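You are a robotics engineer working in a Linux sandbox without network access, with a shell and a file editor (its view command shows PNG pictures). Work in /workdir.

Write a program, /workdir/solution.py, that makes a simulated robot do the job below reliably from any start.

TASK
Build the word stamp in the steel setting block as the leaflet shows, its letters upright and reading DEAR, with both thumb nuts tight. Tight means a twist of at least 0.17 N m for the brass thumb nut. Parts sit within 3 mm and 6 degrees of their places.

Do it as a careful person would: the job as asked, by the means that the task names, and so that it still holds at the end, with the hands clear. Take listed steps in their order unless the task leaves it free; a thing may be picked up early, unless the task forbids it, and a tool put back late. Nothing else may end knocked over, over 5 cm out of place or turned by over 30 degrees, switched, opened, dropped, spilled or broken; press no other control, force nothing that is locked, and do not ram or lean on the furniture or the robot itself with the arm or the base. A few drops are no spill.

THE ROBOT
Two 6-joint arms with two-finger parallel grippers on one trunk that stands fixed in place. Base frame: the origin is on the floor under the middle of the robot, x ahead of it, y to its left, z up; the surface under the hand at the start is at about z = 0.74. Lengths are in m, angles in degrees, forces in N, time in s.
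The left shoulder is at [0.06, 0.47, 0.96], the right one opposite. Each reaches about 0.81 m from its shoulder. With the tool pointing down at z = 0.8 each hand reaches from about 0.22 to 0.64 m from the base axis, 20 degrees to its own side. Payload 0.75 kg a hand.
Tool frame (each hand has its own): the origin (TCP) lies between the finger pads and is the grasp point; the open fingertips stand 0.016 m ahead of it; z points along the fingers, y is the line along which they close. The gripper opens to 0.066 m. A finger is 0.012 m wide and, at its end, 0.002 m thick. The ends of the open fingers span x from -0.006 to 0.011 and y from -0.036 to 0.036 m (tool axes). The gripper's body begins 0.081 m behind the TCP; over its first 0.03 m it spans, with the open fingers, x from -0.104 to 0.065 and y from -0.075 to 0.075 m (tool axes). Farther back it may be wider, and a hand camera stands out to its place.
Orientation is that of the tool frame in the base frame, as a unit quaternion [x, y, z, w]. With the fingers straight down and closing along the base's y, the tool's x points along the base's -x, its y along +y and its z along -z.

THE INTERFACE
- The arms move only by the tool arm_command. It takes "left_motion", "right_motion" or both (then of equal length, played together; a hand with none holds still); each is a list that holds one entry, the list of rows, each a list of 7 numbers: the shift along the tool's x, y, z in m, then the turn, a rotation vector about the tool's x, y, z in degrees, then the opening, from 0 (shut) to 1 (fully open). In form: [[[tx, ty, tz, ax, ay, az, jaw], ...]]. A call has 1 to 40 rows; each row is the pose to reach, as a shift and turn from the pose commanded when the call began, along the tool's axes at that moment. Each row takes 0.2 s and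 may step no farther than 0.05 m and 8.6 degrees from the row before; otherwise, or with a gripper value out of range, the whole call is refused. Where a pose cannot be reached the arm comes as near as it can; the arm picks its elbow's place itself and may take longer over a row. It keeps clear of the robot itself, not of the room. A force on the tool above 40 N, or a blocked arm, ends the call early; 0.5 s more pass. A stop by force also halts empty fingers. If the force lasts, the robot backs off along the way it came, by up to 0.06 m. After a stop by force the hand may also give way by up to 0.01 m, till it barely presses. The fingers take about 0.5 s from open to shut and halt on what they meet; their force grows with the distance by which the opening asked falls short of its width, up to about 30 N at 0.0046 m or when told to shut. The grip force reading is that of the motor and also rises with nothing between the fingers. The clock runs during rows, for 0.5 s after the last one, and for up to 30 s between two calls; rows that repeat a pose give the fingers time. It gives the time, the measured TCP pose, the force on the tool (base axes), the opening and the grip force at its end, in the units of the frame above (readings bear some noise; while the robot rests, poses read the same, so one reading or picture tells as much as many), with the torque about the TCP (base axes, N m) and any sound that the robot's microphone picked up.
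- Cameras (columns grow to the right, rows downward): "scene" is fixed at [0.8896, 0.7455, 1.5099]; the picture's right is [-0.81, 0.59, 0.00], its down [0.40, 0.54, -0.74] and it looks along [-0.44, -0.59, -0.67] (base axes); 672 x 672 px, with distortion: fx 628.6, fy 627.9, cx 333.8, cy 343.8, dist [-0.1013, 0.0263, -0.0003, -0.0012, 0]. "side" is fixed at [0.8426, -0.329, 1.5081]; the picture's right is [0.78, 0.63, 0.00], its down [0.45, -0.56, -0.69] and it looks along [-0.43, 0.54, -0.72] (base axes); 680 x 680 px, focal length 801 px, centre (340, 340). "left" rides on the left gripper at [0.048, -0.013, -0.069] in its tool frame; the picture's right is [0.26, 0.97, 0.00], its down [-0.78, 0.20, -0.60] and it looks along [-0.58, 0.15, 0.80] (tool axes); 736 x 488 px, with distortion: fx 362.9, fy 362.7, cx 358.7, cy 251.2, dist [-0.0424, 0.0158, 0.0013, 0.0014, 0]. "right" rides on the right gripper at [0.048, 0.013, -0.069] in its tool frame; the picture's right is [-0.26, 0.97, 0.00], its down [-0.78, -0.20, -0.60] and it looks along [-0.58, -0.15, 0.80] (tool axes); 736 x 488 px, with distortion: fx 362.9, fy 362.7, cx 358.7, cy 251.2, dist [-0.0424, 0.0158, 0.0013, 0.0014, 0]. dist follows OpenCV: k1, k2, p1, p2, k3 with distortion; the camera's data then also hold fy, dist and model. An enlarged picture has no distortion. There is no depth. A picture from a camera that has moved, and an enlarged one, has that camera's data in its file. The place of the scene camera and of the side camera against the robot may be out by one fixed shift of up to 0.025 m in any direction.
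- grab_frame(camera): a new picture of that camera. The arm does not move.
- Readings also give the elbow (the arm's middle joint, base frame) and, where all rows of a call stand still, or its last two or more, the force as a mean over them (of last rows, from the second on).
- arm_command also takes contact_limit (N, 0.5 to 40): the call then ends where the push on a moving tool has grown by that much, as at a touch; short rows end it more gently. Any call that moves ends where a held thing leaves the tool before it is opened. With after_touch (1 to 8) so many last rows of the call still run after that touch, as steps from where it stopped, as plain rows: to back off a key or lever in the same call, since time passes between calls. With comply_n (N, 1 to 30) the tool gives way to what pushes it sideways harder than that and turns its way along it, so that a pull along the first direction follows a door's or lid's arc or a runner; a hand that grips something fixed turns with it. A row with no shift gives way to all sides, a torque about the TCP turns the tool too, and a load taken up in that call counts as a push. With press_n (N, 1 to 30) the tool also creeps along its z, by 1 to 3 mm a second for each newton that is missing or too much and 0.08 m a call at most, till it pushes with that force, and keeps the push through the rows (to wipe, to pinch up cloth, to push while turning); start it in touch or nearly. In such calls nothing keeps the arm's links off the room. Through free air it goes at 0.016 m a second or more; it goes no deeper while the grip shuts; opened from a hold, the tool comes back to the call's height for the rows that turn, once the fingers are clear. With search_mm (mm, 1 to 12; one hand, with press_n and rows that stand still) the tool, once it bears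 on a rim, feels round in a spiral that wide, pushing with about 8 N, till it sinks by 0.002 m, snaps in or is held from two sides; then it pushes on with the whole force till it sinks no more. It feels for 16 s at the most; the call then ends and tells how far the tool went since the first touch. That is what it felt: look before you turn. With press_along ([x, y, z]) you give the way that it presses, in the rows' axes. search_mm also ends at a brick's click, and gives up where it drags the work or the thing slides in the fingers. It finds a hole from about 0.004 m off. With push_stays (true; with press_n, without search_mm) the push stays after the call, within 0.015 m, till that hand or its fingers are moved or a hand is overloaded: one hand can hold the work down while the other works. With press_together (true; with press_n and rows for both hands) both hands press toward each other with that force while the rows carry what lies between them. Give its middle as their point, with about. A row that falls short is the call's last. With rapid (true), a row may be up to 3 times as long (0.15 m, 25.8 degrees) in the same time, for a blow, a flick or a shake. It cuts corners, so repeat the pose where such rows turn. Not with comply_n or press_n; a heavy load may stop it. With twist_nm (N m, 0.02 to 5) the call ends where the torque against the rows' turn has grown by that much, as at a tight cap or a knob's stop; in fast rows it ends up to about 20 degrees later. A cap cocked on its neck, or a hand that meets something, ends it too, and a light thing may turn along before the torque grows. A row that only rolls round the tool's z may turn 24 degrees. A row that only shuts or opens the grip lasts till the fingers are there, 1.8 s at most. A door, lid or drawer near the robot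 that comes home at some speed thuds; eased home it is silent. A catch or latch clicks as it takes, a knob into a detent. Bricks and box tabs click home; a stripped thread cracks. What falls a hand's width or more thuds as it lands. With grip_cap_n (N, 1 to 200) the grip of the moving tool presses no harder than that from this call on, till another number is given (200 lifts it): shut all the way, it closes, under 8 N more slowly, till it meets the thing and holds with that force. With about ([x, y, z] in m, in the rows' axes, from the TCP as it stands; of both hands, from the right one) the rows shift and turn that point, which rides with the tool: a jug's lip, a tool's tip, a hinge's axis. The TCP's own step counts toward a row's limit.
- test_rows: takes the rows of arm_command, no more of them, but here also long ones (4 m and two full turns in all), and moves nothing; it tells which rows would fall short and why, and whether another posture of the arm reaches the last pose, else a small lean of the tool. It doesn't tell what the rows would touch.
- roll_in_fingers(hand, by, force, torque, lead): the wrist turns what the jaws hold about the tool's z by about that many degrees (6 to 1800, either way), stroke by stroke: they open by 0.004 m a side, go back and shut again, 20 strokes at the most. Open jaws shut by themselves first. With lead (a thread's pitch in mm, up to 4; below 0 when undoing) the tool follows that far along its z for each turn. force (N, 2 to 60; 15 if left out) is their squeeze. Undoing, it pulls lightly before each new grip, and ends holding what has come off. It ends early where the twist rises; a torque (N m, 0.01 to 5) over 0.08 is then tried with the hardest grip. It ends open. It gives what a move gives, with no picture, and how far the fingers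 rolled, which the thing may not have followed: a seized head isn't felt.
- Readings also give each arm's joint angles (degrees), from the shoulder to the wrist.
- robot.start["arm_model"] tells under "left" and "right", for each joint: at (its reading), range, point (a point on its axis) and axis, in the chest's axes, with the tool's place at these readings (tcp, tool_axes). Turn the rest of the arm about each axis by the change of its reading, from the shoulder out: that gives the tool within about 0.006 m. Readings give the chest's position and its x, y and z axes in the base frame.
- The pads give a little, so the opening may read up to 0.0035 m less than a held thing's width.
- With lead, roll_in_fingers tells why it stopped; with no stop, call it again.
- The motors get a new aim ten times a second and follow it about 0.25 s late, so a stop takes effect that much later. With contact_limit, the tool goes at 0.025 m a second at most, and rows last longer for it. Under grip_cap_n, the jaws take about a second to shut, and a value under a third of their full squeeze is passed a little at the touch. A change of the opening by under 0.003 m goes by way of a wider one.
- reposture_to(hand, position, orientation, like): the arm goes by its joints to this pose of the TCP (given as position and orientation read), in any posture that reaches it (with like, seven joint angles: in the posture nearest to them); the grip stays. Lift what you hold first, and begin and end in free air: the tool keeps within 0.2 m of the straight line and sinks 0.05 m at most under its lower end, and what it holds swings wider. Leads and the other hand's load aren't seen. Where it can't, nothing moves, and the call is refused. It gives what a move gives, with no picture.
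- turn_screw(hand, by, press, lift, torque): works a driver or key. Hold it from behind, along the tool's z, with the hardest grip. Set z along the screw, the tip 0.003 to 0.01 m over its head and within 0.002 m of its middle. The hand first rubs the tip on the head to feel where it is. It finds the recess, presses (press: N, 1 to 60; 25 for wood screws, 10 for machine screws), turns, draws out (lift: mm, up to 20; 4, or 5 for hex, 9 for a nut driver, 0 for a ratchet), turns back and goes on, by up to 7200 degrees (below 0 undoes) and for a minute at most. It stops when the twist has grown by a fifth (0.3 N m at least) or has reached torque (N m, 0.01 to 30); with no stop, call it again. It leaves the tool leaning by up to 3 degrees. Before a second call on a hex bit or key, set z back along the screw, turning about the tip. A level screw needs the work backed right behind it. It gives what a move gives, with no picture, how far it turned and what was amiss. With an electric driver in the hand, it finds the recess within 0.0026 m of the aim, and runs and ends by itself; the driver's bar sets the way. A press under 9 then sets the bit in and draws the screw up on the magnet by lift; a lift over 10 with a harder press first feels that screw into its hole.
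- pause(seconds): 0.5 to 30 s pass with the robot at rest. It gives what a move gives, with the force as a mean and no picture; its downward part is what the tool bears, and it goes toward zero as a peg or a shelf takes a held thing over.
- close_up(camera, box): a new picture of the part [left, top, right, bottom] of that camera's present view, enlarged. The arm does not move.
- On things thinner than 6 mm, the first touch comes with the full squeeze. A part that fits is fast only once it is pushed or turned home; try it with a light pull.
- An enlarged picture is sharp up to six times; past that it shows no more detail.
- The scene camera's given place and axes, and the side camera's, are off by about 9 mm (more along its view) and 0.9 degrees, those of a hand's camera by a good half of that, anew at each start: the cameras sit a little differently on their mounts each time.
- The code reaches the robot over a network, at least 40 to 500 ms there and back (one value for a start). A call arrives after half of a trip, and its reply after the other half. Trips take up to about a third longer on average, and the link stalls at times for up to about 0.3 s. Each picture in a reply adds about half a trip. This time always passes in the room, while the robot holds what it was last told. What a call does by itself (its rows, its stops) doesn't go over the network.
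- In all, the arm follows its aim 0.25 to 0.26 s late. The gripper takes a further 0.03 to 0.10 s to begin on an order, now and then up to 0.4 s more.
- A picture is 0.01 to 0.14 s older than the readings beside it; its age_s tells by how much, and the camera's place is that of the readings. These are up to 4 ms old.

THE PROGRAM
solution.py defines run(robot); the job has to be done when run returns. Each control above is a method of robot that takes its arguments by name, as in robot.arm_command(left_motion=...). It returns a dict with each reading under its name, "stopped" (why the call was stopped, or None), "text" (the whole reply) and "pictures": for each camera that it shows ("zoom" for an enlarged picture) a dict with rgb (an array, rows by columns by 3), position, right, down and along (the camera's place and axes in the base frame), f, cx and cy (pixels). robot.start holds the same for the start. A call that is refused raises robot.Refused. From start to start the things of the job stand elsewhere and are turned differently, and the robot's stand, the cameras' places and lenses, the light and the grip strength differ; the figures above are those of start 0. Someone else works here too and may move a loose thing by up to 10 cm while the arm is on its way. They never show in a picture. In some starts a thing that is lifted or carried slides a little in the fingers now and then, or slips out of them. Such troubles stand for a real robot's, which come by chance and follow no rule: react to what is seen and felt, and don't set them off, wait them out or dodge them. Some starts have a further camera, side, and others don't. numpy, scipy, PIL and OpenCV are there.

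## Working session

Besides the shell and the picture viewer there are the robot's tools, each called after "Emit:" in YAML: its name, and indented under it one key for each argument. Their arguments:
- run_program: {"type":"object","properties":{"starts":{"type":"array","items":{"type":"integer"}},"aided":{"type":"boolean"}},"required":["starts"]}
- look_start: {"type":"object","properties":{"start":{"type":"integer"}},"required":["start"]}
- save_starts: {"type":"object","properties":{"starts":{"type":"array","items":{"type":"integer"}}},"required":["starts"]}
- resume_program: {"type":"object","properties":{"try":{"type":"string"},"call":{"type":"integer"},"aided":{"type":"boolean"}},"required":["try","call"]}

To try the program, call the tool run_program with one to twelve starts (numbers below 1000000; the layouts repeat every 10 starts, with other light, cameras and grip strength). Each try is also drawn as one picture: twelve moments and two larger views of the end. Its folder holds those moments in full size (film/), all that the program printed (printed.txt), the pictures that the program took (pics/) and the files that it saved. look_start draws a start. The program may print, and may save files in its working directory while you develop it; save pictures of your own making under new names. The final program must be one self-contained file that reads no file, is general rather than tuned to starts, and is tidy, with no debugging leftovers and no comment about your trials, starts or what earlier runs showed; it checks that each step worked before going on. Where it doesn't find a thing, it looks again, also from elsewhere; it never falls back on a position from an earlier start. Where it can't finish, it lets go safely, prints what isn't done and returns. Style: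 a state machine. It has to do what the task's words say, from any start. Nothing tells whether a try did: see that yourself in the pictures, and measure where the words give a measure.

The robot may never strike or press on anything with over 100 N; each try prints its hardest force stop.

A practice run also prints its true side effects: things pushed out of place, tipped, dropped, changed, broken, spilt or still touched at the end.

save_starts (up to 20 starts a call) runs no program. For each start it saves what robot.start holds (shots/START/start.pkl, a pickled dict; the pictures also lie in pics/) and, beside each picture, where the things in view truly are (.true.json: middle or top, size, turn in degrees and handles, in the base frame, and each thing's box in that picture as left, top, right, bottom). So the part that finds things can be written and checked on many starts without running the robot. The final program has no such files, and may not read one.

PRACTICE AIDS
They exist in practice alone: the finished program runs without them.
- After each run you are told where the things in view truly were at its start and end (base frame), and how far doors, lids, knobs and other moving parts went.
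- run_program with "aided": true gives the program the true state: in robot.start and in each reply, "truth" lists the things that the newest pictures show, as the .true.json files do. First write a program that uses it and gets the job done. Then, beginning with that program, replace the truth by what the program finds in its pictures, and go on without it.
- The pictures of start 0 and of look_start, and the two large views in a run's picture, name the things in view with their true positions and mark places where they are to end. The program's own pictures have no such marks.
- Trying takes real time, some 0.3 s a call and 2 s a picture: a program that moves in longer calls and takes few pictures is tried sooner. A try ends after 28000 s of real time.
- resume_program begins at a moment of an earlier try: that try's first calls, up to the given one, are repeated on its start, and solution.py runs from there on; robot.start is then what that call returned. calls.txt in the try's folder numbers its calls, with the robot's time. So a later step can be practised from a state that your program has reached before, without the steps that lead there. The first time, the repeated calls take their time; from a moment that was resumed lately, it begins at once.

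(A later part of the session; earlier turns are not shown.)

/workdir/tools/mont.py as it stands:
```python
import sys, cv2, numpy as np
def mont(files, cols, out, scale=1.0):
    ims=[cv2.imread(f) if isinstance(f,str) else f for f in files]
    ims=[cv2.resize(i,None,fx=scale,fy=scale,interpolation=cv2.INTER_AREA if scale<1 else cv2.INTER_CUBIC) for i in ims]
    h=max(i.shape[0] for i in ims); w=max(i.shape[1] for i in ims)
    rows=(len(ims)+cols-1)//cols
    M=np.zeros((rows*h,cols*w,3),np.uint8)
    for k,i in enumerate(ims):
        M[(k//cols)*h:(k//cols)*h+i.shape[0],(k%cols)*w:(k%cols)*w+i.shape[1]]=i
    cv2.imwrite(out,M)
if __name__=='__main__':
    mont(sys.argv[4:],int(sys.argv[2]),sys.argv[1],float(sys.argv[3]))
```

```bash
cd /workdir && cat src/g_arm.py; cat tools/dev.py tools/devlog.py
```

```text
# ---------------------------------------------------------------- moving

PLAY = np.array([0.12, 0.72, 0.33, 0.09, 0.1, 0.22])
FULL_OPENING = 0.066


class Trouble(Exception):
    """A step didn't work as it should."""


def held_up(sign, q):
    """The aim at which the joints, were they free of friction, would sag to q."""
    reach = np.linalg.norm((links(sign, q)[2][:3, 3] - shoulder_of(sign))[:2])
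    return q - (0, 1.8 * reach, 0.45, 0, 0, 0)


def line(sign, start, end, step=0.02):
    """Joint angles along the straight way from start to end, with the wrist kept within its range."""
    a, b = tool_at(sign, start)[:3, 3], tool_at(sign, end)[:3, 3]
    count = int(max(np.linalg.norm(b - a) / step, np.abs(end - start).max() / (step * 400))) + 1
    shares = np.arange(1, count) / count
    return [joints_for(sign, pose(tool_at(sign, start + s * (end - start))[:3, :3], a + s * (b - a)))
            for s in shares] + [end]


class Arm:
    """One arm, led joint by joint so that its sag and the play of its friction are made up for."""

    def __init__(self, robot, side):
        self.robot, self.side, self.sign = robot, side, SIDES[side]
        self.jaw = FULL_OPENING
        self.read(robot.start)
        self.lost_aim()

    def read(self, reply):
        side = self.side
        self.reply = reply
        self.tool = pose(Rotation.from_quat(reply[side + '_orientation']).as_matrix(), reply[side + '_position'])
        self.q = joints_for(self.sign, self.tool)
        self.opening = reply[side + '_gripper_width']
        self.push = reply.get(side + '_mean force', reply[side + '_ft_force'])[2]
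        self.torque = -np.dot(reply[side + '_wrist_torque'], self.tool[:3, 2])

    def call(self, control, **arguments):
        try:
            self.read(getattr(self.robot, control)(**arguments))
        except self.robot.Refused as refusal:
            raise Trouble(f'{control} was refused: {refusal}')
        return self.reply

    def rows(self, steps, **options):
        """Plays rows given as poses from the present aim; tells why they were stopped, if they were."""
        jaw = float(np.clip(self.jaw / FULL_OPENING, 0, 1))
        rows = [[*step[:3].tolist(), *np.degrees(step[3:]).tolist(), jaw] for step in steps]
        stopped = self.call('arm_command', **{self.side + '_motion': [rows]}, **options)['stopped']
        if stopped:
            self.lost_aim()
        return stopped

    def anchor(self, q):
        """Goes to joint angles q through free air, after which the aim is known exactly."""
        aim = held_up(self.sign, q)
        tool = tool_at(self.sign, aim)
        self.call('reposture_to', hand=self.side, position=tool[:3, 3].tolist(),
                  orientation=Rotation.from_matrix(tool[:3, :3]).as_quat().tolist(),
                  like=np.insert(q, 2, 0.0).tolist())
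        self.aim, self.bias, self.way = aim, np.zeros(6), np.sign(q - self.q)

    def lost_aim(self):
        """After the robot has moved its aim by itself, the arm has sagged as far under it as friction lets it."""
        self.way = np.array([0.0, 1.0, 1.0, 0.0, 0.0, 0.0])
        self.aim, self.bias = held_up(self.sign, self.q) + self.way * PLAY, np.zeros(6)

    def visit(self, aims, **options):
        """Plays one row for each of these nearby aims; tells why it was stopped, if it was."""
        back = inv(tool_at(self.sign, self.aim))
        before, stopped = self.q, self.rows([step_of(back @ tool_at(self.sign, aim)) for aim in aims], **options)
        if not stopped:
            self.aim = aims[-1]
            self.way = np.where(np.abs(self.q - before) > 0.15, np.sign(self.q - before), self.way)
        return stopped

    def trim(self, change):
        """Turns the wrist's three joints a little. They stick in small moves, so they are shaken loose first."""
        wanted, aim = self.q[3:] + change, self.aim.copy()
        moved = np.abs(change) > (0.07, 0.07, 0.25)
        aim[3:] = np.where(moved, wanted, self.q[3:]) + self.bias[3:]
        shaken = aim - np.r_[0, 0, 0, 1.0 * moved]
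        stopped = self.visit([shaken, shaken, aim, aim])
        self.bias[3:] += 0.5 * moved * np.clip(wanted - self.q[3:], -0.5, 0.5)
        return stopped

    def sink(self, drop, straight):
        """Lowers the aim by the shoulder alone, or straight down with the wrist's help."""
        rates, change = jacobian(self.sign, self.q), np.zeros(6)
        joints, axes = ([1, 3, 4], [0, 1, 2]) if straight else ([1], [2])
        change[joints] = np.degrees(np.linalg.solve(rates[axes][:, joints], -drop * UP[axes]))
        return self.visit([self.aim + change * share for share in (0.5, 1, 1, 1)])

    def seek(self, down):
        """Presses along down (tool axes) and feels round for the hole that the held part is to sink into."""
        self.rows([np.zeros(6)] * 5, press_n=6, search_mm=3, press_along=down.tolist())
        self.lost_aim()

    def haul(self, path):
        """Leads the arm slowly along a path against a load, whose drag must not count toward the bias."""
        bias = self.bias.copy()
        stopped = self.follow(path, pace=0.12)
        self.bias = bias
        return stopped

    def relax(self):
        """Takes the aim back to where the arm is, so that it no longer pulls or presses."""
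        return self.visit(list(np.linspace(self.aim, held_up(self.sign, self.q) + self.bias, 4)[1:]))

    def roll(self, path, free, **options):
        """Plays a path that mainly turns the last joint; a free hand shows how far its aim is out.

        That shakes all joints but the shoulder loose, so elbow and wrist make up for where it sticks.
        """
        rates, fix = jacobian(self.sign, self.q)[:3], np.zeros(6)
        fix[2:5] = np.linalg.solve(rates[:, 2:5], rates[:, 1] * np.clip(path[0][1] - self.q[1], -PLAY[1], PLAY[1]))
        stopped = self.visit([held_up(self.sign, q) + self.bias + fix for q in path[:1] + path + path[-1:]], **options)
        if free and not stopped:
            miss = path[-1] + fix - self.q
            miss[1] -= np.clip(miss[1], -PLAY[1], PLAY[1])
            self.bias[:5] += 0.5 * np.clip(miss[:5], -1, 1)
        return stopped

    def follow(self, *legs, pace=1.0):
        """Leads the arm along paths of joint readings, halting between them; tells why it was stopped, if it was."""
        aims, turning_point = [self.aim], self.q.copy()
        led = np.zeros(6, bool)
        for leg in legs:
            marks = aims[-1:]
            for q in leg:
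                moved = np.abs(q - turning_point) > 0.03
                self.way = np.where(moved, np.sign(q - turning_point), self.way)
                turning_point = np.where(moved, q, turning_point)
                led |= moved
                aim = held_up(self.sign, q) + self.bias + self.way * PLAY
                marks += line(self.sign, marks[-1], np.where(led, aim, self.aim), 0.04)
            aims += self.paced(marks, pace) + marks[-1:]
        aims += aims[-1:]
        while len(aims) > 1:
            back = inv(tool_at(self.sign, aims[0]))
            steps = [step_of(back @ tool_at(self.sign, aim)) for aim in aims[1:41]]
            count = next((i for i, step in enumerate(steps) if np.linalg.norm(step[3:]) > 2.8), len(steps))
            stopped = self.rows(steps[:count])
            if stopped:
                return stopped
            aims = aims[count:]
            self.aim = aims[0]
        short = step_of(inv(self.tool) @ tool_at(self.sign, legs[-1][-1]))
        if np.linalg.norm(short[:3]) > 0.03 or np.degrees(np.linalg.norm(short[3:])) > 10:
            self.lost_aim()
            return 'it fell short'
        self.bias += 0.4 * led * np.clip(legs[-1][-1] - self.q, -1, 1)
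        return None

    def paced(self, aims, pace):
        """The aims as rows of an even pace that starts and ends gently."""
        tools = [tool_at(self.sign, aim) for aim in aims]
        steps = [step_of(inv(a) @ b) for a, b in zip(tools, tools[1:])]
        costs = [max(np.linalg.norm(s[:3]) / 0.035, np.degrees(np.linalg.norm(s[3:])) / 7.5) + 1e-6 for s in steps]
        marks = np.r_[0, np.cumsum(costs)] / pace
        times = np.linspace(0, 1, int(1.3 * marks[-1] + 1.5 * np.sqrt(marks[-1])) + 2)[1:]
        along = marks[-1] * (0.5 * times + 0.5 * times ** 2 * (3 - 2 * times))
        return list(np.array([np.interp(along, marks, joint) for joint in np.array(aims).T]).T)

    def grip(self, opening):
        self.jaw = min(opening, FULL_OPENING)
        self.rows([np.zeros(6)] * 3)

    def picture(self):
        return Picture(self.robot.grab_frame(camera=self.side)['pictures'][self.side])
import sys,json,pickle,glob,time,os
sys.path.insert(0,'/workdir/tools')
from mont import mont
for f in sorted(glob.glob('/workdir/src/[a-z]_*.py')): exec(compile(open(f).read(),f,'exec'))
np.set_printoptions(precision=2,suppress=True,linewidth=170)
def loadpic(base):
    d=json.load(open(base+'.json')); d['rgb']=cv2.imread(base+'.png')[:,:,::-1]; return Picture(d)
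def loadpk(f):
    d=pickle.load(open(f,'rb')); return Picture(d['pic']),d['r']
def truepose(x,y,yaw,z=0.74): return shift(x,y,z)@turn('z',yaw)
def draw(pic,items,scale=1,others=(),img=None):
    im=cv2.resize(pic.rgb[:,:,::-1].astype(np.uint8),None,fx=scale,fy=scale,interpolation=cv2.INTER_CUBIC) if img is None else img
    im=np.ascontiguousarray(im)
    for shape,place in items:
        e=Edges(pic,shape,place,others,3,piece_px=7)
        if not e.count: continue
        g,w=e.match(np.zeros(e.count),1.0)
        for p,ww in zip(e.origin,w):
            cv2.circle(im,tuple(int(round(v*16)) for v in (p+.5)*scale-.5),16,(0,255,0) if ww>0.15 else (255,0,255),-1,cv2.LINE_AA,4)
    return im
def overlay(eyes,scale=1):
    B=eyes.belief; im=draw(eyes.picture,[(eyes.fingers,B.between(eyes.camera,eyes.side)[0])],scale)
    for p in eyes.parts:
        if B.knows(p): im=draw(eyes.picture,[(p.look.shape,B.between(eyes.camera,p)[0])],scale,eyes.screens(B,[p]),im)
    return im
def P6(v): return pose_of(np.r_[np.array(v[:3])*MM,np.radians(v[3:6])])
def S6(T): return step_of(T)*[1e3,1e3,1e3,57.296,57.296,57.296]
def toolof(r,side): return pose(Rotation.from_quat(r[side+'_orientation']).as_matrix(),r[side+'_position'])
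NAMES={'steel setting block':0,'letter frame':1,'red stamp handle':2,'letter block':3,'brass thumb nut':7,'stamp leaflet':9}
def layout(s):
    """true poses of the parts of a layout, in make_parts order"""
    best={}
    for st in (s%10,s%10+10):
        for f in sorted(glob.glob(f'/workdir/shots/{st}/pics/*.true.json')):
            T=json.load(open(f))['things']
            for n,i in NAMES.items():
                L=[truepose(*t['centre'][:2],t['yaw']) for t in T if t['name']==n]
                if len(L)>len(best.get(i,[])): best[i]=L
    return [t for i in sorted(best) for t in best[i]]
def errors(eyes,truth):
    out=[]
    for i,p in enumerate(eyes.parts):
        if not eyes.belief.knows(p): out.append('--'); continue
        if i>=len(truth): out.append('(%.3f,%.3f,%.0f)'%(*eyes.belief.place(p)[:2,3],yaw_of(eyes.belief.place(p)))); continue
        T=eyes.belief.place(p); c=[truth[7],truth[8]] if i in(7,8) else [truth[i]]
        t=min(c,key=lambda t:np.linalg.norm((t-T)[:3,3])); d=(T-t)[:3,3]*1e3
        out.append('%.1f,%.1f,%.0f'%(d[0],d[1],wrap(yaw_of(T)-yaw_of(t),p.look.period)))
    return ' | '.join(out)
PARTS=make_parts()
def restore(run,n):
    """Eyes as they were just after look n of a run (before tracking)"""
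    d=pickle.load(open(f'{run}/v{n:03d}.pkl','rb')); ix=lambda k:PARTS[k] if isinstance(k,int) else k
    E=Eyes(PARTS); B=E.belief; B.x,B.cov,B.joints=d['x'],d['cov'],d['joints']
    B.support={ix(k):ix(v) for k,v in d['support'].items()}; B.base={ix(k):v for k,v in d['base'].items()}
    f=sorted((x for x in glob.glob(f'{run}/pics/*.json') if '/000_' not in x and 'true' not in x),key=lambda x:int(os.path.basename(x).split('_')[0]))[looks(run).index(n)]
    E.show(d['side'],loadpic(f[:-5]),B.joints[d['side']],d['opening']); E.bare=np.unpackbits(d['bare'])[:E.bare.size].reshape(E.bare.shape)>0
    [p.assume(k) for p,k in zip(PARTS,d.get('postures',[0]*10))]
    E.truth=d['truth']; return E
def looks(run): return sorted(int(os.path.basename(f)[1:-4]) for f in glob.glob(run+'/v*.pkl'))
def load_state(run,name):
    """(eyes, dump) at the start of a state"""
    d=pickle.load(open(f'{run}/{name}.pkl','rb')); ix=lambda k:PARTS[k] if isinstance(k,int) else k
    E=Eyes(PARTS); B=E.belief; B.x,B.cov,B.joints=d['x'],d['cov'],d['joints']
    B.support={ix(k):ix(v) for k,v in d['support'].items()}; B.base={ix(k):v for k,v in d['base'].items()}
    E.bare=np.unpackbits(d['bare'])[:E.bare.size].reshape(E.bare.shape)>0
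    [p.assume(k) for p,k in zip(PARTS,d.get('postures',[0]*10))]
    return E,d
# ---- dev logging (appended at build time only)
import sys,pickle,time,traceback,os
np.set_printoptions(precision=2,suppress=True,linewidth=200)
_LOG=open('log.txt','w'); _N=[0]; _J=[None]
def log(*a): print(*a,file=_LOG,flush=True)
def S6(T): return step_of(T)*[1e3,1e3,1e3,57.296,57.296,57.296]
def draw(pic,items,others=(),img=None):
    im=np.ascontiguousarray(pic.rgb[:,:,::-1].astype(np.uint8)) if img is None else img
    for shape,place in items:
        e=Edges(pic,shape,place,others,3,piece_px=9)
        if not e.count: continue
        g,w=e.match(np.zeros(e.count),1.0)
        for p,ww in zip(e.origin,w):
            cv2.circle(im,tuple(int(round(v*16)) for v in p),14,(0,255,0) if ww>0.15 else (255,0,255),-1,cv2.LINE_AA,4)
    return im
def overlay(eyes):
    B=eyes.belief; im=draw(eyes.picture,[(eyes.fingers,B.between(eyes.camera,eyes.side)[0])])
    for p in eyes.parts:
        if B.knows(p): im=draw(eyes.picture,[(p.look.shape,B.between(eyes.camera,p)[0])],eyes.screens(B,[p]),im)
    return im
_pend=[None]
def _flush():
    if _pend[0]:
        eyes,name=_pend[0]; _pend[0]=None
        im=overlay(eyes); cv2.putText(im,name,(5,20),0,.6,(0,255,255),2); cv2.imwrite(name+'.jpg',im)
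def _wrap(cls,name,after=None,before=None):
    f=getattr(cls,name)
    def g(self,*a,**k):
        if before: before(self,*a,**k)
        r=f(self,*a,**k)
        if after: after(self,r,*a,**k)
        return r
    setattr(cls,name,g)
def _call(self,r,control,**k):
    _N[0]+=1
    if control not in('grab_frame','close_up'):
        log('   #%d t%.0f %s %s xyz'%(_N[0],r['clock'],self.side[0],control[:4]),self.tool[:3,3]*1e3,'F',np.array(r.get(self.side+'_mean force',r[self.side+'_ft_force'])),'w %.1f'%(self.opening*1e3),'g %.0f'%r[self.side+'_gripper_force'],r['stopped'] or '', *[l for l in r['text'].split('\n') if 'sound' in l or 'heard' in l or 'short' in l])
    if control=='roll_in_fingers': log(r['text'])
_wrap(Arm,'call',_call,lambda s,c,**k:_flush())
_wrap(Arm,'picture',lambda s,r,*a:_N.__setitem__(0,_N[0]+1),lambda s,*a:_flush())
_L={}
_wrap(Sight,'__init__',lambda s,r,*a:_L.__setitem__('s',s))
_wrap(Belief,'learn',lambda s,r,c,k,si,z:_L.update(chi=r,l=si))
def _look(self,r,side):
    _pend[0]=(self.eyes,'v%03d'%_N[0]); log('  look v%03d'%_N[0],side)
    B=self.eyes.belief; P=self.parts; ix=lambda k:P.index(k) if k in P else k
    pickle.dump(dict(x=B.x,cov=B.cov,support={ix(k):ix(v) for k,v in B.support.items()},base={ix(k):v for k,v in B.base.items()},joints=B.joints,postures=[p.posture for p in P],side=side,opening=self.arms[side].opening,bare=np.packbits(self.eyes.bare),truth=self.arms[side].reply.get('truth')),open('v%03d.pkl'%_N[0],'wb'))
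_wrap(Hands,'look',_look)
def _rel(self,part):
    B=self.belief
    if not B.knows(part): return ''
    return '%s %s'%(B.support[part],S6(B.between(B.support[part],part)[0]))
_sight=Eyes.sight
def _s(self,belief,part,slack,pinned=False,least=.3):
    r=_sight(self,belief,part,slack,pinned,least); s=_L['s']
    sh=self.share(belief,part,s.place) if not pinned and s.score else 0
    if sh and (slack.any() or (not r and sh>max(least,.3))): log('     sight',part,'ok' if r else 'NO','%.2f,%.2f/%.2f'%(s.score,s.weakest,sh),'moved',S6(inv(belief.between(self.camera,part)[0])@s.place))
    return r
Eyes.sight=_s
_wrap(Eyes,'track',lambda s,r,p,*a,**k:r and log('      ->',p,'on',_rel(s,p),'chi %.0f'%_L['chi']))
_wrap(Eyes,'agrees',lambda s,r,p,*a:r or log('      surprise',p,'%.0f'%_L['chi']))
def _roll(s,r,move,level,stops,free,**k):
    arm=s.arms[move.side]; log('      roll%s q5 %.0f twist %.3f T %.3f Fz %.0f h %.2f lvl %.1f'%('' if free else '*',arm.q[5],arm.sign*(arm.q[5]-arm.aim[5])*.107,arm.torque,arm.push,s.height(move)*1e3,level*1e3),'astray',s.astray(move).round(1),'lag',(arm.aim-arm.q)[1:3],*(['bias',arm.bias[:5]] if free else []),r or '')
_wrap(Hands,'roll',_roll)
_wrap(Hands,'wind_back',lambda s,r,move,*a:log('      wound h %.2f turns %.2f gap %.2f'%(s.height(move)*1e3,s.turns.get(move.part,0),s.belief.between(s.parts[2],move.part)[0][2,3]*1e3-PLATE_TOP),'astray',s.astray(move).round(1),'handle',_rel(s,s.parts[2]),'block',S6(s.belief.place(s.parts[0]))[[0,1,5]]))
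_wrap(Arm,'haul',lambda s,r,p:log('      haul lag',s.aim-s.q,'miss',p[-1]-s.q))
_wrap(Hands,'tighten',lambda s,r,m,t:log('      tightened to',t,'loose',r))
MOST_TROUBLES=9
_wrap(Hands,'sector',lambda s,r,*a:log('      sector',np.array(r)))
_wrap(Hands,'draw',None,lambda s,m,way:log('      draw',way*1e3))
_wrap(Hands,'insert',lambda s,r,m,*a:log('      inserted',r,'%.1f'%(s.height(m)*1e3)))
_wrap(Job,'seat_of',lambda s,r,p:log('      sits',p,r is not None,_rel(s,p)))
_wrap(Arm,'trim',None,lambda s,c:log('      trim',c))
_wrap(Eyes,'find',lambda s,r,p,*a,**k:log('     find',p,r,*(['posture %d'%p.posture] if p.posture else []),*(['%.2f,%.2f'%(_L['l'].score,_L['l'].weakest),_rel(s,p)] if r else [])))
_wrap(Job,'examine',lambda s,r,p:log('     examined',p,r,p.posture))
_wrap(Eyes,'gauge_fingers',lambda s,r:log('     gauge',r))
_OFF=['']
_wrap(Hands,'offset',lambda s,r,key,goal:log('      off',key,r[0]*1e3,np.degrees(r[1])) if sys._getframe(2).f_code.co_name in('lower','centre') else None)
def _mv(m): return 'None' if m is None or m.hold is None else '%s %s hold %s -> %s %s'%(m.part,m.side,np.r_[m.hold.tool[:3,3]*1e3,yaw_of(m.hold.tool@turn('y',180)),angle_between(m.hold.tool[:3,2],-UP)],m.support,S6(m.place))
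def _dump(job,state):
    B=job.eyes.belief; P=job.parts; ix=lambda k:P.index(k) if k in P else k; m=job.move
    plain=lambda o:{k:v for k,v in vars(o).items() if isinstance(v,(int,float,str,set,np.ndarray,np.floating))}
    pickle.dump(dict(x=B.x,cov=B.cov,support={ix(k):ix(v) for k,v in B.support.items()},base={ix(k):v for k,v in B.base.items()},joints=B.joints,bare=np.packbits(job.eyes.bare),
        postures=[p.posture for p in P],arms={s:plain(a) for s,a in job.hands.arms.items()},hands=plain(job.hands),lost={ix(k):v for k,v in job.hands.lost.items()},turns={ix(k):v for k,v in job.hands.turns.items()},steps=[(ix(p),w.name) for p,w in job.steps],job=plain(job),state=state,
        move=m and (ix(m.part),m.side,m.part.holds.index(m.hold) if m.hold in m.part.holds else 0,ix(m.support),m.place)),open('s%03d_%s.pkl'%(_N[0],state),'wb'))
class _Start:
    """robot whose start holds what a fresh Arm needs"""
    def __init__(s,robot,run):
        import json
        s._r=robot; s.start=dict(robot.start); s.start['pictures']={}
        for side in SIDES:
            d=json.load(open(run+'/pics/000_%s.json'%side)) if os.path.exists(run+'/pics/000_%s.json'%side) else json.load(open('/workdir/start0/pics/000_%s.json'%side)); d['rgb']=np.zeros((8,8,3)); s.start['pictures'][side]=d
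    def __getattr__(s,k): return getattr(s._r,k)
def load_job(robot,run,name):
    run='/workdir/runs/'+run; d=pickle.load(open(run+'/'+name+'.pkl','rb')); job=Job(_Start(robot,run)); P=job.parts; ix=lambda k:P[k] if isinstance(k,int) else k
    [p.assume(k) for p,k in zip(P,d.get('postures',[]))]
    B=job.eyes.belief; B.x,B.cov,B.joints=d['x'],d['cov'],d['joints']; _N[0]=int(name[1:4])
    B.support={ix(k):ix(v) for k,v in d['support'].items()}; B.base={ix(k):v for k,v in d['base'].items()}
    job.eyes.bare=np.unpackbits(d['bare'])[:job.eyes.bare.size].reshape(job.eyes.bare.shape)>0
    for s,a in job.hands.arms.items():
        if 'arms' in d: vars(a).update({k:v for k,v in d['arms'][s].items() if k not in('q','tool')})
    if 'arms' in d:
        vars(job.hands).update(d['hands']); m=d['move']
        if 'steps' in d: job.steps=[(P[i],Work[w]) for i,w in d['steps']]; vars(job).update(d['job']); job.hands.lost={P[k]:v for k,v in d['lost'].items()}; job.hands.turns={P[k]:v for k,v in d.get('turns',{}).items()}
        else: job.steps=job.steps[len(d['done']):]
        if m:
            if isinstance(m[2],int): h=P[m[0]].holds[m[2]]
            else: h=Hold((0,0,0),0,0,0,0); vars(h).update(m[2])
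            job.move=Move(P[m[0]],m[1],h,ix(m[3]),m[4])
        job.hands.look(m[1] if m else 'left')
    return job,d
for _st in State:
    if hasattr(Job,_st.name.lower()):
        _wrap(Job,_st.name.lower(),(lambda s,r:log('  move',_mv(s.move))) if _st.name=='CHOOSE' else None,(lambda n:lambda s:(log('==',n,s.move.part if s.move else '','at',_N[0],'cpu %.0f'%time.process_time()),_dump(s,n)))(_st.name))
_ti=Trouble.__init__
def _t(self,*a): log('!! TROUBLE',*a); _ti(self,*a)
Trouble.__init__=_t
_print=print
def print(*a,**k):
    _print(*a,**k)
    if 'file' not in k: log('>>',*a)
_run=run
def run(robot):
    try: _run(robot)
    finally: _flush()
```

```bash
cd /workdir && P=runs/052_start208/pics; python tools/mont.py view/208_c.png 2 1.1 $P/721_left.png $P/731_left.png $P/753_left.png $P/758_left.png $P/780_left.png $P/789_left.png; cat $P/753_left.json; cat src/h_plan.py
```

```text
{"position": [0.4982, 0.1551, 0.8745], "right": [-0.6173, -0.7867, 0.0062], "down": [-0.6347, 0.5026, 0.587], "along": [-0.4649, 0.3585, -0.8095], "f": 362.9, "cx": 358.7, "cy": 251.2, "fy": 362.7, "dist": [-0.0424, 0.0158, 0.0013, 0.0014, 0], "model": "radial", "age_s": 0.051}

# ---------------------------------------------------------------- planning

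REACH, STUD_REACH, EASY_REACH, STEADY_REACH = 0.6, 0.594, 0.585, 0.57
CLUTTER_Z = TABLE_Z + 0.04
FAR_X, FAR_Z = 0.585, 0.935
TRUNK_X, TRUNK_Z = 0.185, 0.85
PICK_GAP, LEAVE_GAP, STROKE_GAP = 6 * MM, 3 * MM, 4 * MM
RELAY_COST = 1.5
LONGEST_DRAW = 0.04
FINGERS = np.vstack([solid.skin(spacing * MM) for solid, spacing in zip(fingers_shape(MM).solids, (5, 9, 5, 9))])
BULK = np.vstack([solid.skin(16 * MM) for solid in (
    box(-34, 28, -75, 75, -111, -81), box(-27, 29, -55, 55, -81, -62), box(-115, -34, -28, 28, -150, -90),
    box(28, 72, -40, 40, -111, -58), drum(0, (-240, 40), (-111, 40)))])


def at_trunk(points):
    return np.any((points[:, 0] < TRUNK_X) & (points[:, 2] < TRUNK_Z))


class Move:
    """One piece of handling: a part, the hand and its hold, and the place on a support where it is to go."""

    def __init__(self, part, side, hold, support, place):
        self.part, self.side, self.hold, self.support, self.place = part, side, hold, support, place


class Room:
    """Tells where a hand may be, among the known things other than the ones left out."""

    def __init__(self, belief, parts, but=()):
        self.belief, self.bodies = belief, []
        for part in parts:
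            if part not in but and belief.knows(part):
                back = inv(belief.place(part))
                self.bodies += [(solid, back, part.look.berth) for solid in part.look.bulk]

    def gap(self, points):
        """How far the points keep from the things; more than 0.03 m counts as far."""
        least, middle = 1.0, points.mean(axis=0)
        radius = np.linalg.norm(points - middle, axis=1).max() + 0.03
        for solid, back, berth in self.bodies:
            if solid.distance(apply(back, middle)) < radius:
                local = apply(back, points)
                near = np.all((local > solid.low - 0.03) & (local < solid.high + 0.03), axis=1)
                if near.any():
                    least = min(least, solid.distance(local[near]).min() - berth)
        return least

    def stretch(self, side, tool):
        """How far the wrist is from the shoulder at this tool pose."""
        return np.linalg.norm(apply(tool, (0, 0, -HAND)) - apply(self.belief.stand(side), shoulder_of(SIDES[side])))

    def arm_cost(self, side, tool):
        """How awkward this tool pose is for the arm and the body of the hand; inf where it can't be."""
        far, bulk = self.stretch(side, tool), apply(tool, BULK)
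        lowest = bulk[:, 2].min()
        if far > REACH or lowest < TABLE_Z + 0.015 or at_trunk(bulk):
            return np.inf
        q = self.belief.readings_for(side, tool)
        if np.any(q < LIMITS[:, 0] + 6) or np.any(q > LIMITS[:, 1] - 6) or q[4] < 15:
            return np.inf
        _, elbow, wrist, _ = links(SIDES[side], q)
        gap = min(self.gap(bulk), self.gap(np.linspace(elbow[:3, 3], wrist[:3, 3], 12) - 0.04 * UP))
        if gap < 4 * MM:
            return np.inf
        beyond = max(0.0, bulk[bulk[:, 2] < FAR_Z, 0].max(initial=0) - FAR_X)
        return (100 * max(0.0, far - EASY_REACH) + 80 * max(0.0, 0.016 - gap) + (150 * beyond) ** 2
                + 100 * max(0.0, TABLE_Z + 0.03 - lowest) + angle_between(tool[:3, 2], -UP) ** 2 / 800)

    def finger_gap(self, tool, opening):
        points = FINGERS.copy()
        points[:, 1] += np.sign(points[:, 1]) * opening / 2
        return self.gap(apply(tool, points))

    def cost(self, side, at, hold, gap):
        """How awkward it is to have a hold on a part at this pose, with the fingers gap away from it."""
        tool = at @ hold.tool
        cost = self.arm_cost(side, tool)
        if cost == np.inf:
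            return cost
        free = self.finger_gap(shift(z=2.5 * MM) @ tool, min(hold.width + 2 * gap, FULL_OPENING))
        return np.inf if free < 0 else cost + 200 * max(0.0, 3 * MM - free)

    def passes(self, side, path, opening, load):
        """Whether the hand and its load (points in the tool frame) get along a path of joint readings."""
        for q in path:
            tool = self.belief.tool(side, q)
            bulk = apply(tool, BULK)
            if abs(q[5]) > LIMITS[5, 1] or self.gap(bulk) < 4 * MM or self.finger_gap(tool, opening) < 8 * MM:
                return False
            if np.any((bulk[:, 0] > FAR_X + 0.015) & (bulk[:, 2] < FAR_Z)) or at_trunk(bulk):
                return False
            if len(load) and self.gap(apply(tool, load)) < 12 * MM:
                return False
        return True

    def sector(self, side, nut, hold):
        """The last joint's angles at which a clockwise stroke through this hold on a nut may begin and end."""
        middle, ends = self.belief.readings_for(side, nut @ hold.tool)[5], []
        for way in (SIDES[side], -SIDES[side]):
            angles = np.arange(middle, 163 * way, 10 * way)
            tools = rolled(self.belief, side, nut, hold, angles[1:])
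            free = itertools.takewhile(lambda tool: self.arm_cost(side, tool) < 4, tools)
            ends.append(middle + 10 * way * len(list(free)))
        return ends


def rolled(belief, side, nut, hold, angles):
    """The tool poses of a hold on a nut that is turned till the last joint reads these angles."""
    middle = belief.readings_for(side, nut @ hold.tool)[5]
    return [nut @ turn('z', SIDES[side] * (angle - middle)) @ hold.tool for angle in angles]


def cheapest(options):
    """Of options (cost, ...) the possible ones, the cheapest first."""
    return sorted((option for option in options if option[0] < np.inf), key=lambda option: option[0])


def cheapest_at(room, options, at, gap):
    """The cheapest of options (cost, side, hold) once the part stands at this pose."""
    best = np.inf, None, None
    for cost, side, hold in options[:40]:
        if cost < best[0]:
            cost += room.cost(side, at @ hold.tipped, hold, gap)
            best = min(best, (cost, side, hold), key=lambda option: option[0])
    return best


def holds_on(room, part):
    """The ways (cost, side, hold) to take a part where it stands, the cheapest first."""
    place = room.belief.place(part)
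    return cheapest((hold.cost + room.cost(side, place, hold, PICK_GAP), side, hold)
                    for side, hold in itertools.product(SIDES, part.holds))


def plan_move(room, part, picks, support, seats, spots, misses):
    """The next move that brings a part to one of its seats on support, or to a spot from where it can go on.

    Each miss of the seat with the present hold speaks for setting the part down and taking it anew.
    """
    under = room.belief.place(support)
    ends = {(side, hold): min(((room.cost(side, under @ seat, hold, LEAVE_GAP), seat) for seat in seats),
                              key=lambda option: option[0])
            for side, hold in itertools.product(SIDES, part.holds) if hold.final}
    best, move = np.inf, None
    for cost, side, hold in picks:
        cost += 0.6 * misses + (ends[side, hold][0] if hold.final else np.inf)
        if cost < best:
            best, move = cost, Move(part, side, hold, support, ends[side, hold][1])
    lasts = cheapest((hold.cost + cost, side, hold) for (side, hold), (cost, _) in ends.items())
    if not picks or not lasts:
        return None
    for spot in spots:
        if RELAY_COST + picks[0][0] + lasts[0][0] > best - 0.05:
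            break
        cost, side, hold = cheapest_at(room, picks, spot, LEAVE_GAP)
        if RELAY_COST + cost + lasts[0][0] < best:
            cost += RELAY_COST + cheapest_at(room, lasts, spot, PICK_GAP)[0]
            if cost < best:
                best, move = cost, Move(part, side, hold, TABLE, inv(room.belief.place(TABLE)) @ spot)
    return move


def plan_setting_down(room, part, picks, spots):
    """The cheapest move that brings a part to one of the first spots that will do."""
    options = ((*cheapest_at(room, picks, spot, LEAVE_GAP), spot) for spot in spots)
    options = cheapest(itertools.islice((option for option in options if option[0] < np.inf), 24))
    return next((Move(part, side, hold, TABLE, inv(room.belief.place(TABLE)) @ spot @ hold.tipped)
                 for _, side, hold, spot in options), None)


def plan_screwing(room, nut, frame, seat):
    """The hand and hold that give the longest strokes on a nut that is on its stud."""
    place, options = room.belief.place(frame) @ seat, []
    for side, hold in itertools.product(SIDES, nut.holds):
        cost = room.cost(side, place, hold, PICK_GAP) if hold.final else np.inf
        if cost < 4:
            options.append((cost + 300 / (np.ptp(room.sector(side, place, hold)) + 10), side, hold))
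    return next((Move(nut, side, hold, frame, seat) for _, side, hold in cheapest(options)), None)


def stud_stretch(room, block):
    """With the block at this pose, how far the nearer arm has to stretch for the farther stud."""
    top = (POCKET_FLOOR + NUT_SEAT + FINGERTIP + NUT_TOP / 2) * MM
    tools = [hanging(apply(block, (end * STUD_X * MM, 0, top)), 0) for end in (-1, 1)]
    return max(min(room.stretch(side, tool) for side in SIDES) for tool in tools)


def draws_of(eyes, room, block, side):
    """The draws (cost, way) of the block over the table that an arm can make. It is stiff only toward its shoulder."""
    place = room.belief.place(block)
    heading = unit((shoulder_of(SIDES[side]) - place[:3, 3]) * (1, 1, 0))
    rim = apply(place, [np.add(a, share * np.subtract(b, a)) * MM
                        for a, b in rectangle(160, 62, 8) for share in np.linspace(0, 1, 20)])
    cost = 0.03
    for length in np.arange(0.012, 0.11, 0.004):
        ahead = rim + heading * (length + 4 * MM)
        if room.gap(ahead) < 3 * MM:
            return
        cost += 0.01 * np.mean(~eyes.at_cells(eyes.bare, ahead))
        yield cost + 0.5 * length, length * heading


def plan_draw(eyes, room, block, sides, drawn):
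    """The hand and the way of the next draw that brings the block's studs to where the arms are steady.

    drawn is the way that the block has been drawn so far. The way is nought where no draw is worth it.
    """
    options = []
    for draws in itertools.product(*([(0.0, np.zeros(3)), *draws_of(eyes, room, block, side)] for side in sides)):
        costs, ways = zip(*draws)
        far = stud_stretch(room, shift(*sum(ways)) @ room.belief.place(block))
        cost = (sum(costs) + 5 * max(0.0, far - STEADY_REACH) + 30 * max(0.0, far - STUD_REACH)
                + 10 * max(0.0, np.linalg.norm(drawn + sum(ways)) - LONGEST_DRAW))
        longer = np.linalg.norm(ways, axis=1).argmax()
        options.append((cost, sides[longer], ways[longer]))
    return cheapest(options)[0][1:]


def free_spots(eyes, room, part):
    """Poses on the bare table, in reach of both hands where possible, at which the part has room to stand."""
    space = eyes.space()
    corners = [look.corners for look, _ in part.postures[:part.posture + 1]]
    length, width = np.ptp(corners[0][:, :2], axis=0)
    spine = np.linspace(-1, 1, 7)[:, None] * (max(length - width, 0) / 2, 0, 0)
    xs, ys = np.meshgrid(np.arange(0.28, 0.5, 0.02), np.arange(-0.12, 0.3, 0.02))
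    places = sorted(zip(xs.ravel(), ys.ravel()), key=lambda at: np.hypot(at[0] - 0.33, at[1]))
    table, taken = room.belief.place(TABLE)[2, 3], []
    for x, y in places:
        if len(taken) >= 12 or any(np.hypot(x - a, y - b) < 0.03 for a, b in taken):
            continue
        for yaw in range(0, 360 if part.posture else max(part.look.period, 90), 30):
            spot = shift(x, y, table) @ turn('z', yaw)
            if (eyes.at_cells(space, apply(spot, spine)).min() > width / 2 + 0.012
                    and room.gap(apply(spot, np.vstack([*corners, spine]))) > 0.015):
                taken += [(x, y)] * ((x, y) not in taken)
                yield spot
```

View /workdir/view/208_c.png

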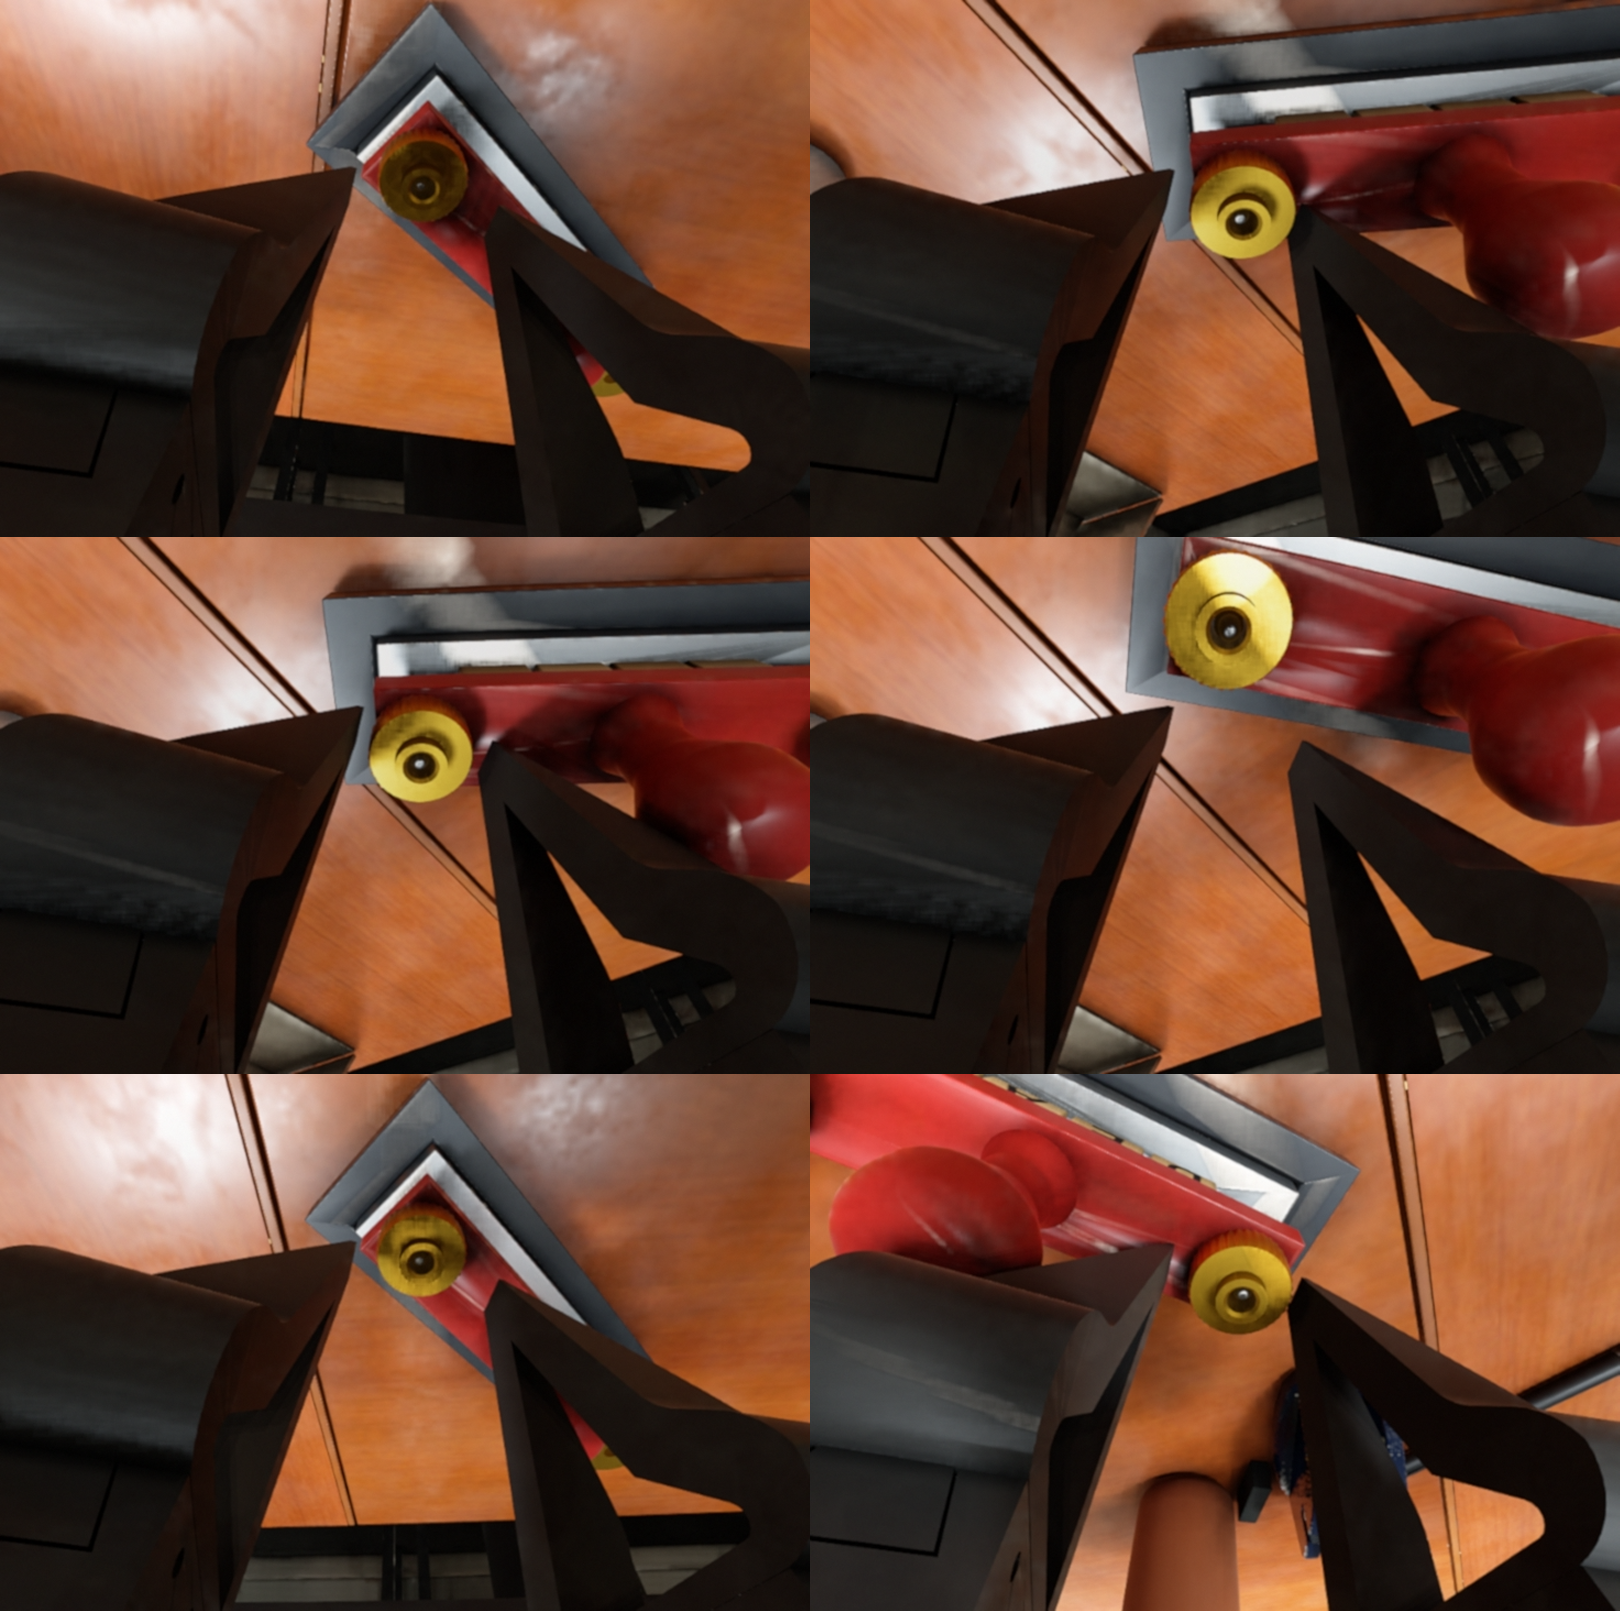

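```bash
cd /workdir && P=runs/052_start208/pics; ls $P/*.png | tail -110 | head -58 | xargs -n1 basename | tr '\n' ' '; F=$(ls $P/*.png | tail -97 | head -25); python tools/mont.py view/208_d.png 5 0.44 $F; F=$(ls $P/*.png | tail -72 | head -20); python tools/mont.py view/208_e.png 4 0.55 $F; ls $P/*.png | tail -97 | head -45 | xargs -n1 basename | tr '\n' ' '
```

```text
384_left.png 389_left.png 395_left.png 400_left.png 405_left.png 411_left.png 421_right.png 423_right.png 432_right.png 443_left.png 446_left.png 457_left.png 459_left.png 461_left.png 463_left.png 473_left.png 484_left.png 486_left.png 488_left.png 490_left.png 500_left.png 511_left.png 513_left.png 517_left.png 524_left.png 526_left.png 528_left.png 530_left.png 539_left.png 550_left.png 552_left.png 554_left.png 556_left.png 563_left.png 576_left.png 578_left.png 580_left.png 582_left.png 594_left.png 596_left.png 599_left.png 601_left.png 609_left.png 620_left.png 622_left.png 624_left.png 626_left.png 635_left.png 647_left.png 649_left.png 651_left.png 653_left.png 662_left.png 675_left.png 677_left.png 679_left.png 681_left.png 692_left.png 461_left.png 463_left.png 473_left.png 484_left.png 486_left.png 488_left.png 490_left.png 500_left.png 511_left.png 513_left.png 517_left.png 524_left.png 526_left.png 528_left.png 530_left.png 539_left.png 550_left.png 552_left.png 554_left.png 556_left.png 563_left.png 576_left.png 578_left.png 580_left.png 582_left.png 594_left.png 596_left.png 599_left.png 601_left.png 609_left.png 620_left.png 622_left.png 624_left.png 626_left.png 635_left.png 647_left.png 649_left.png 651_left.png 653_left.png 662_left.png 675_left.png 677_left.png 679_left.png 681_left.png 692_left.png 
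```

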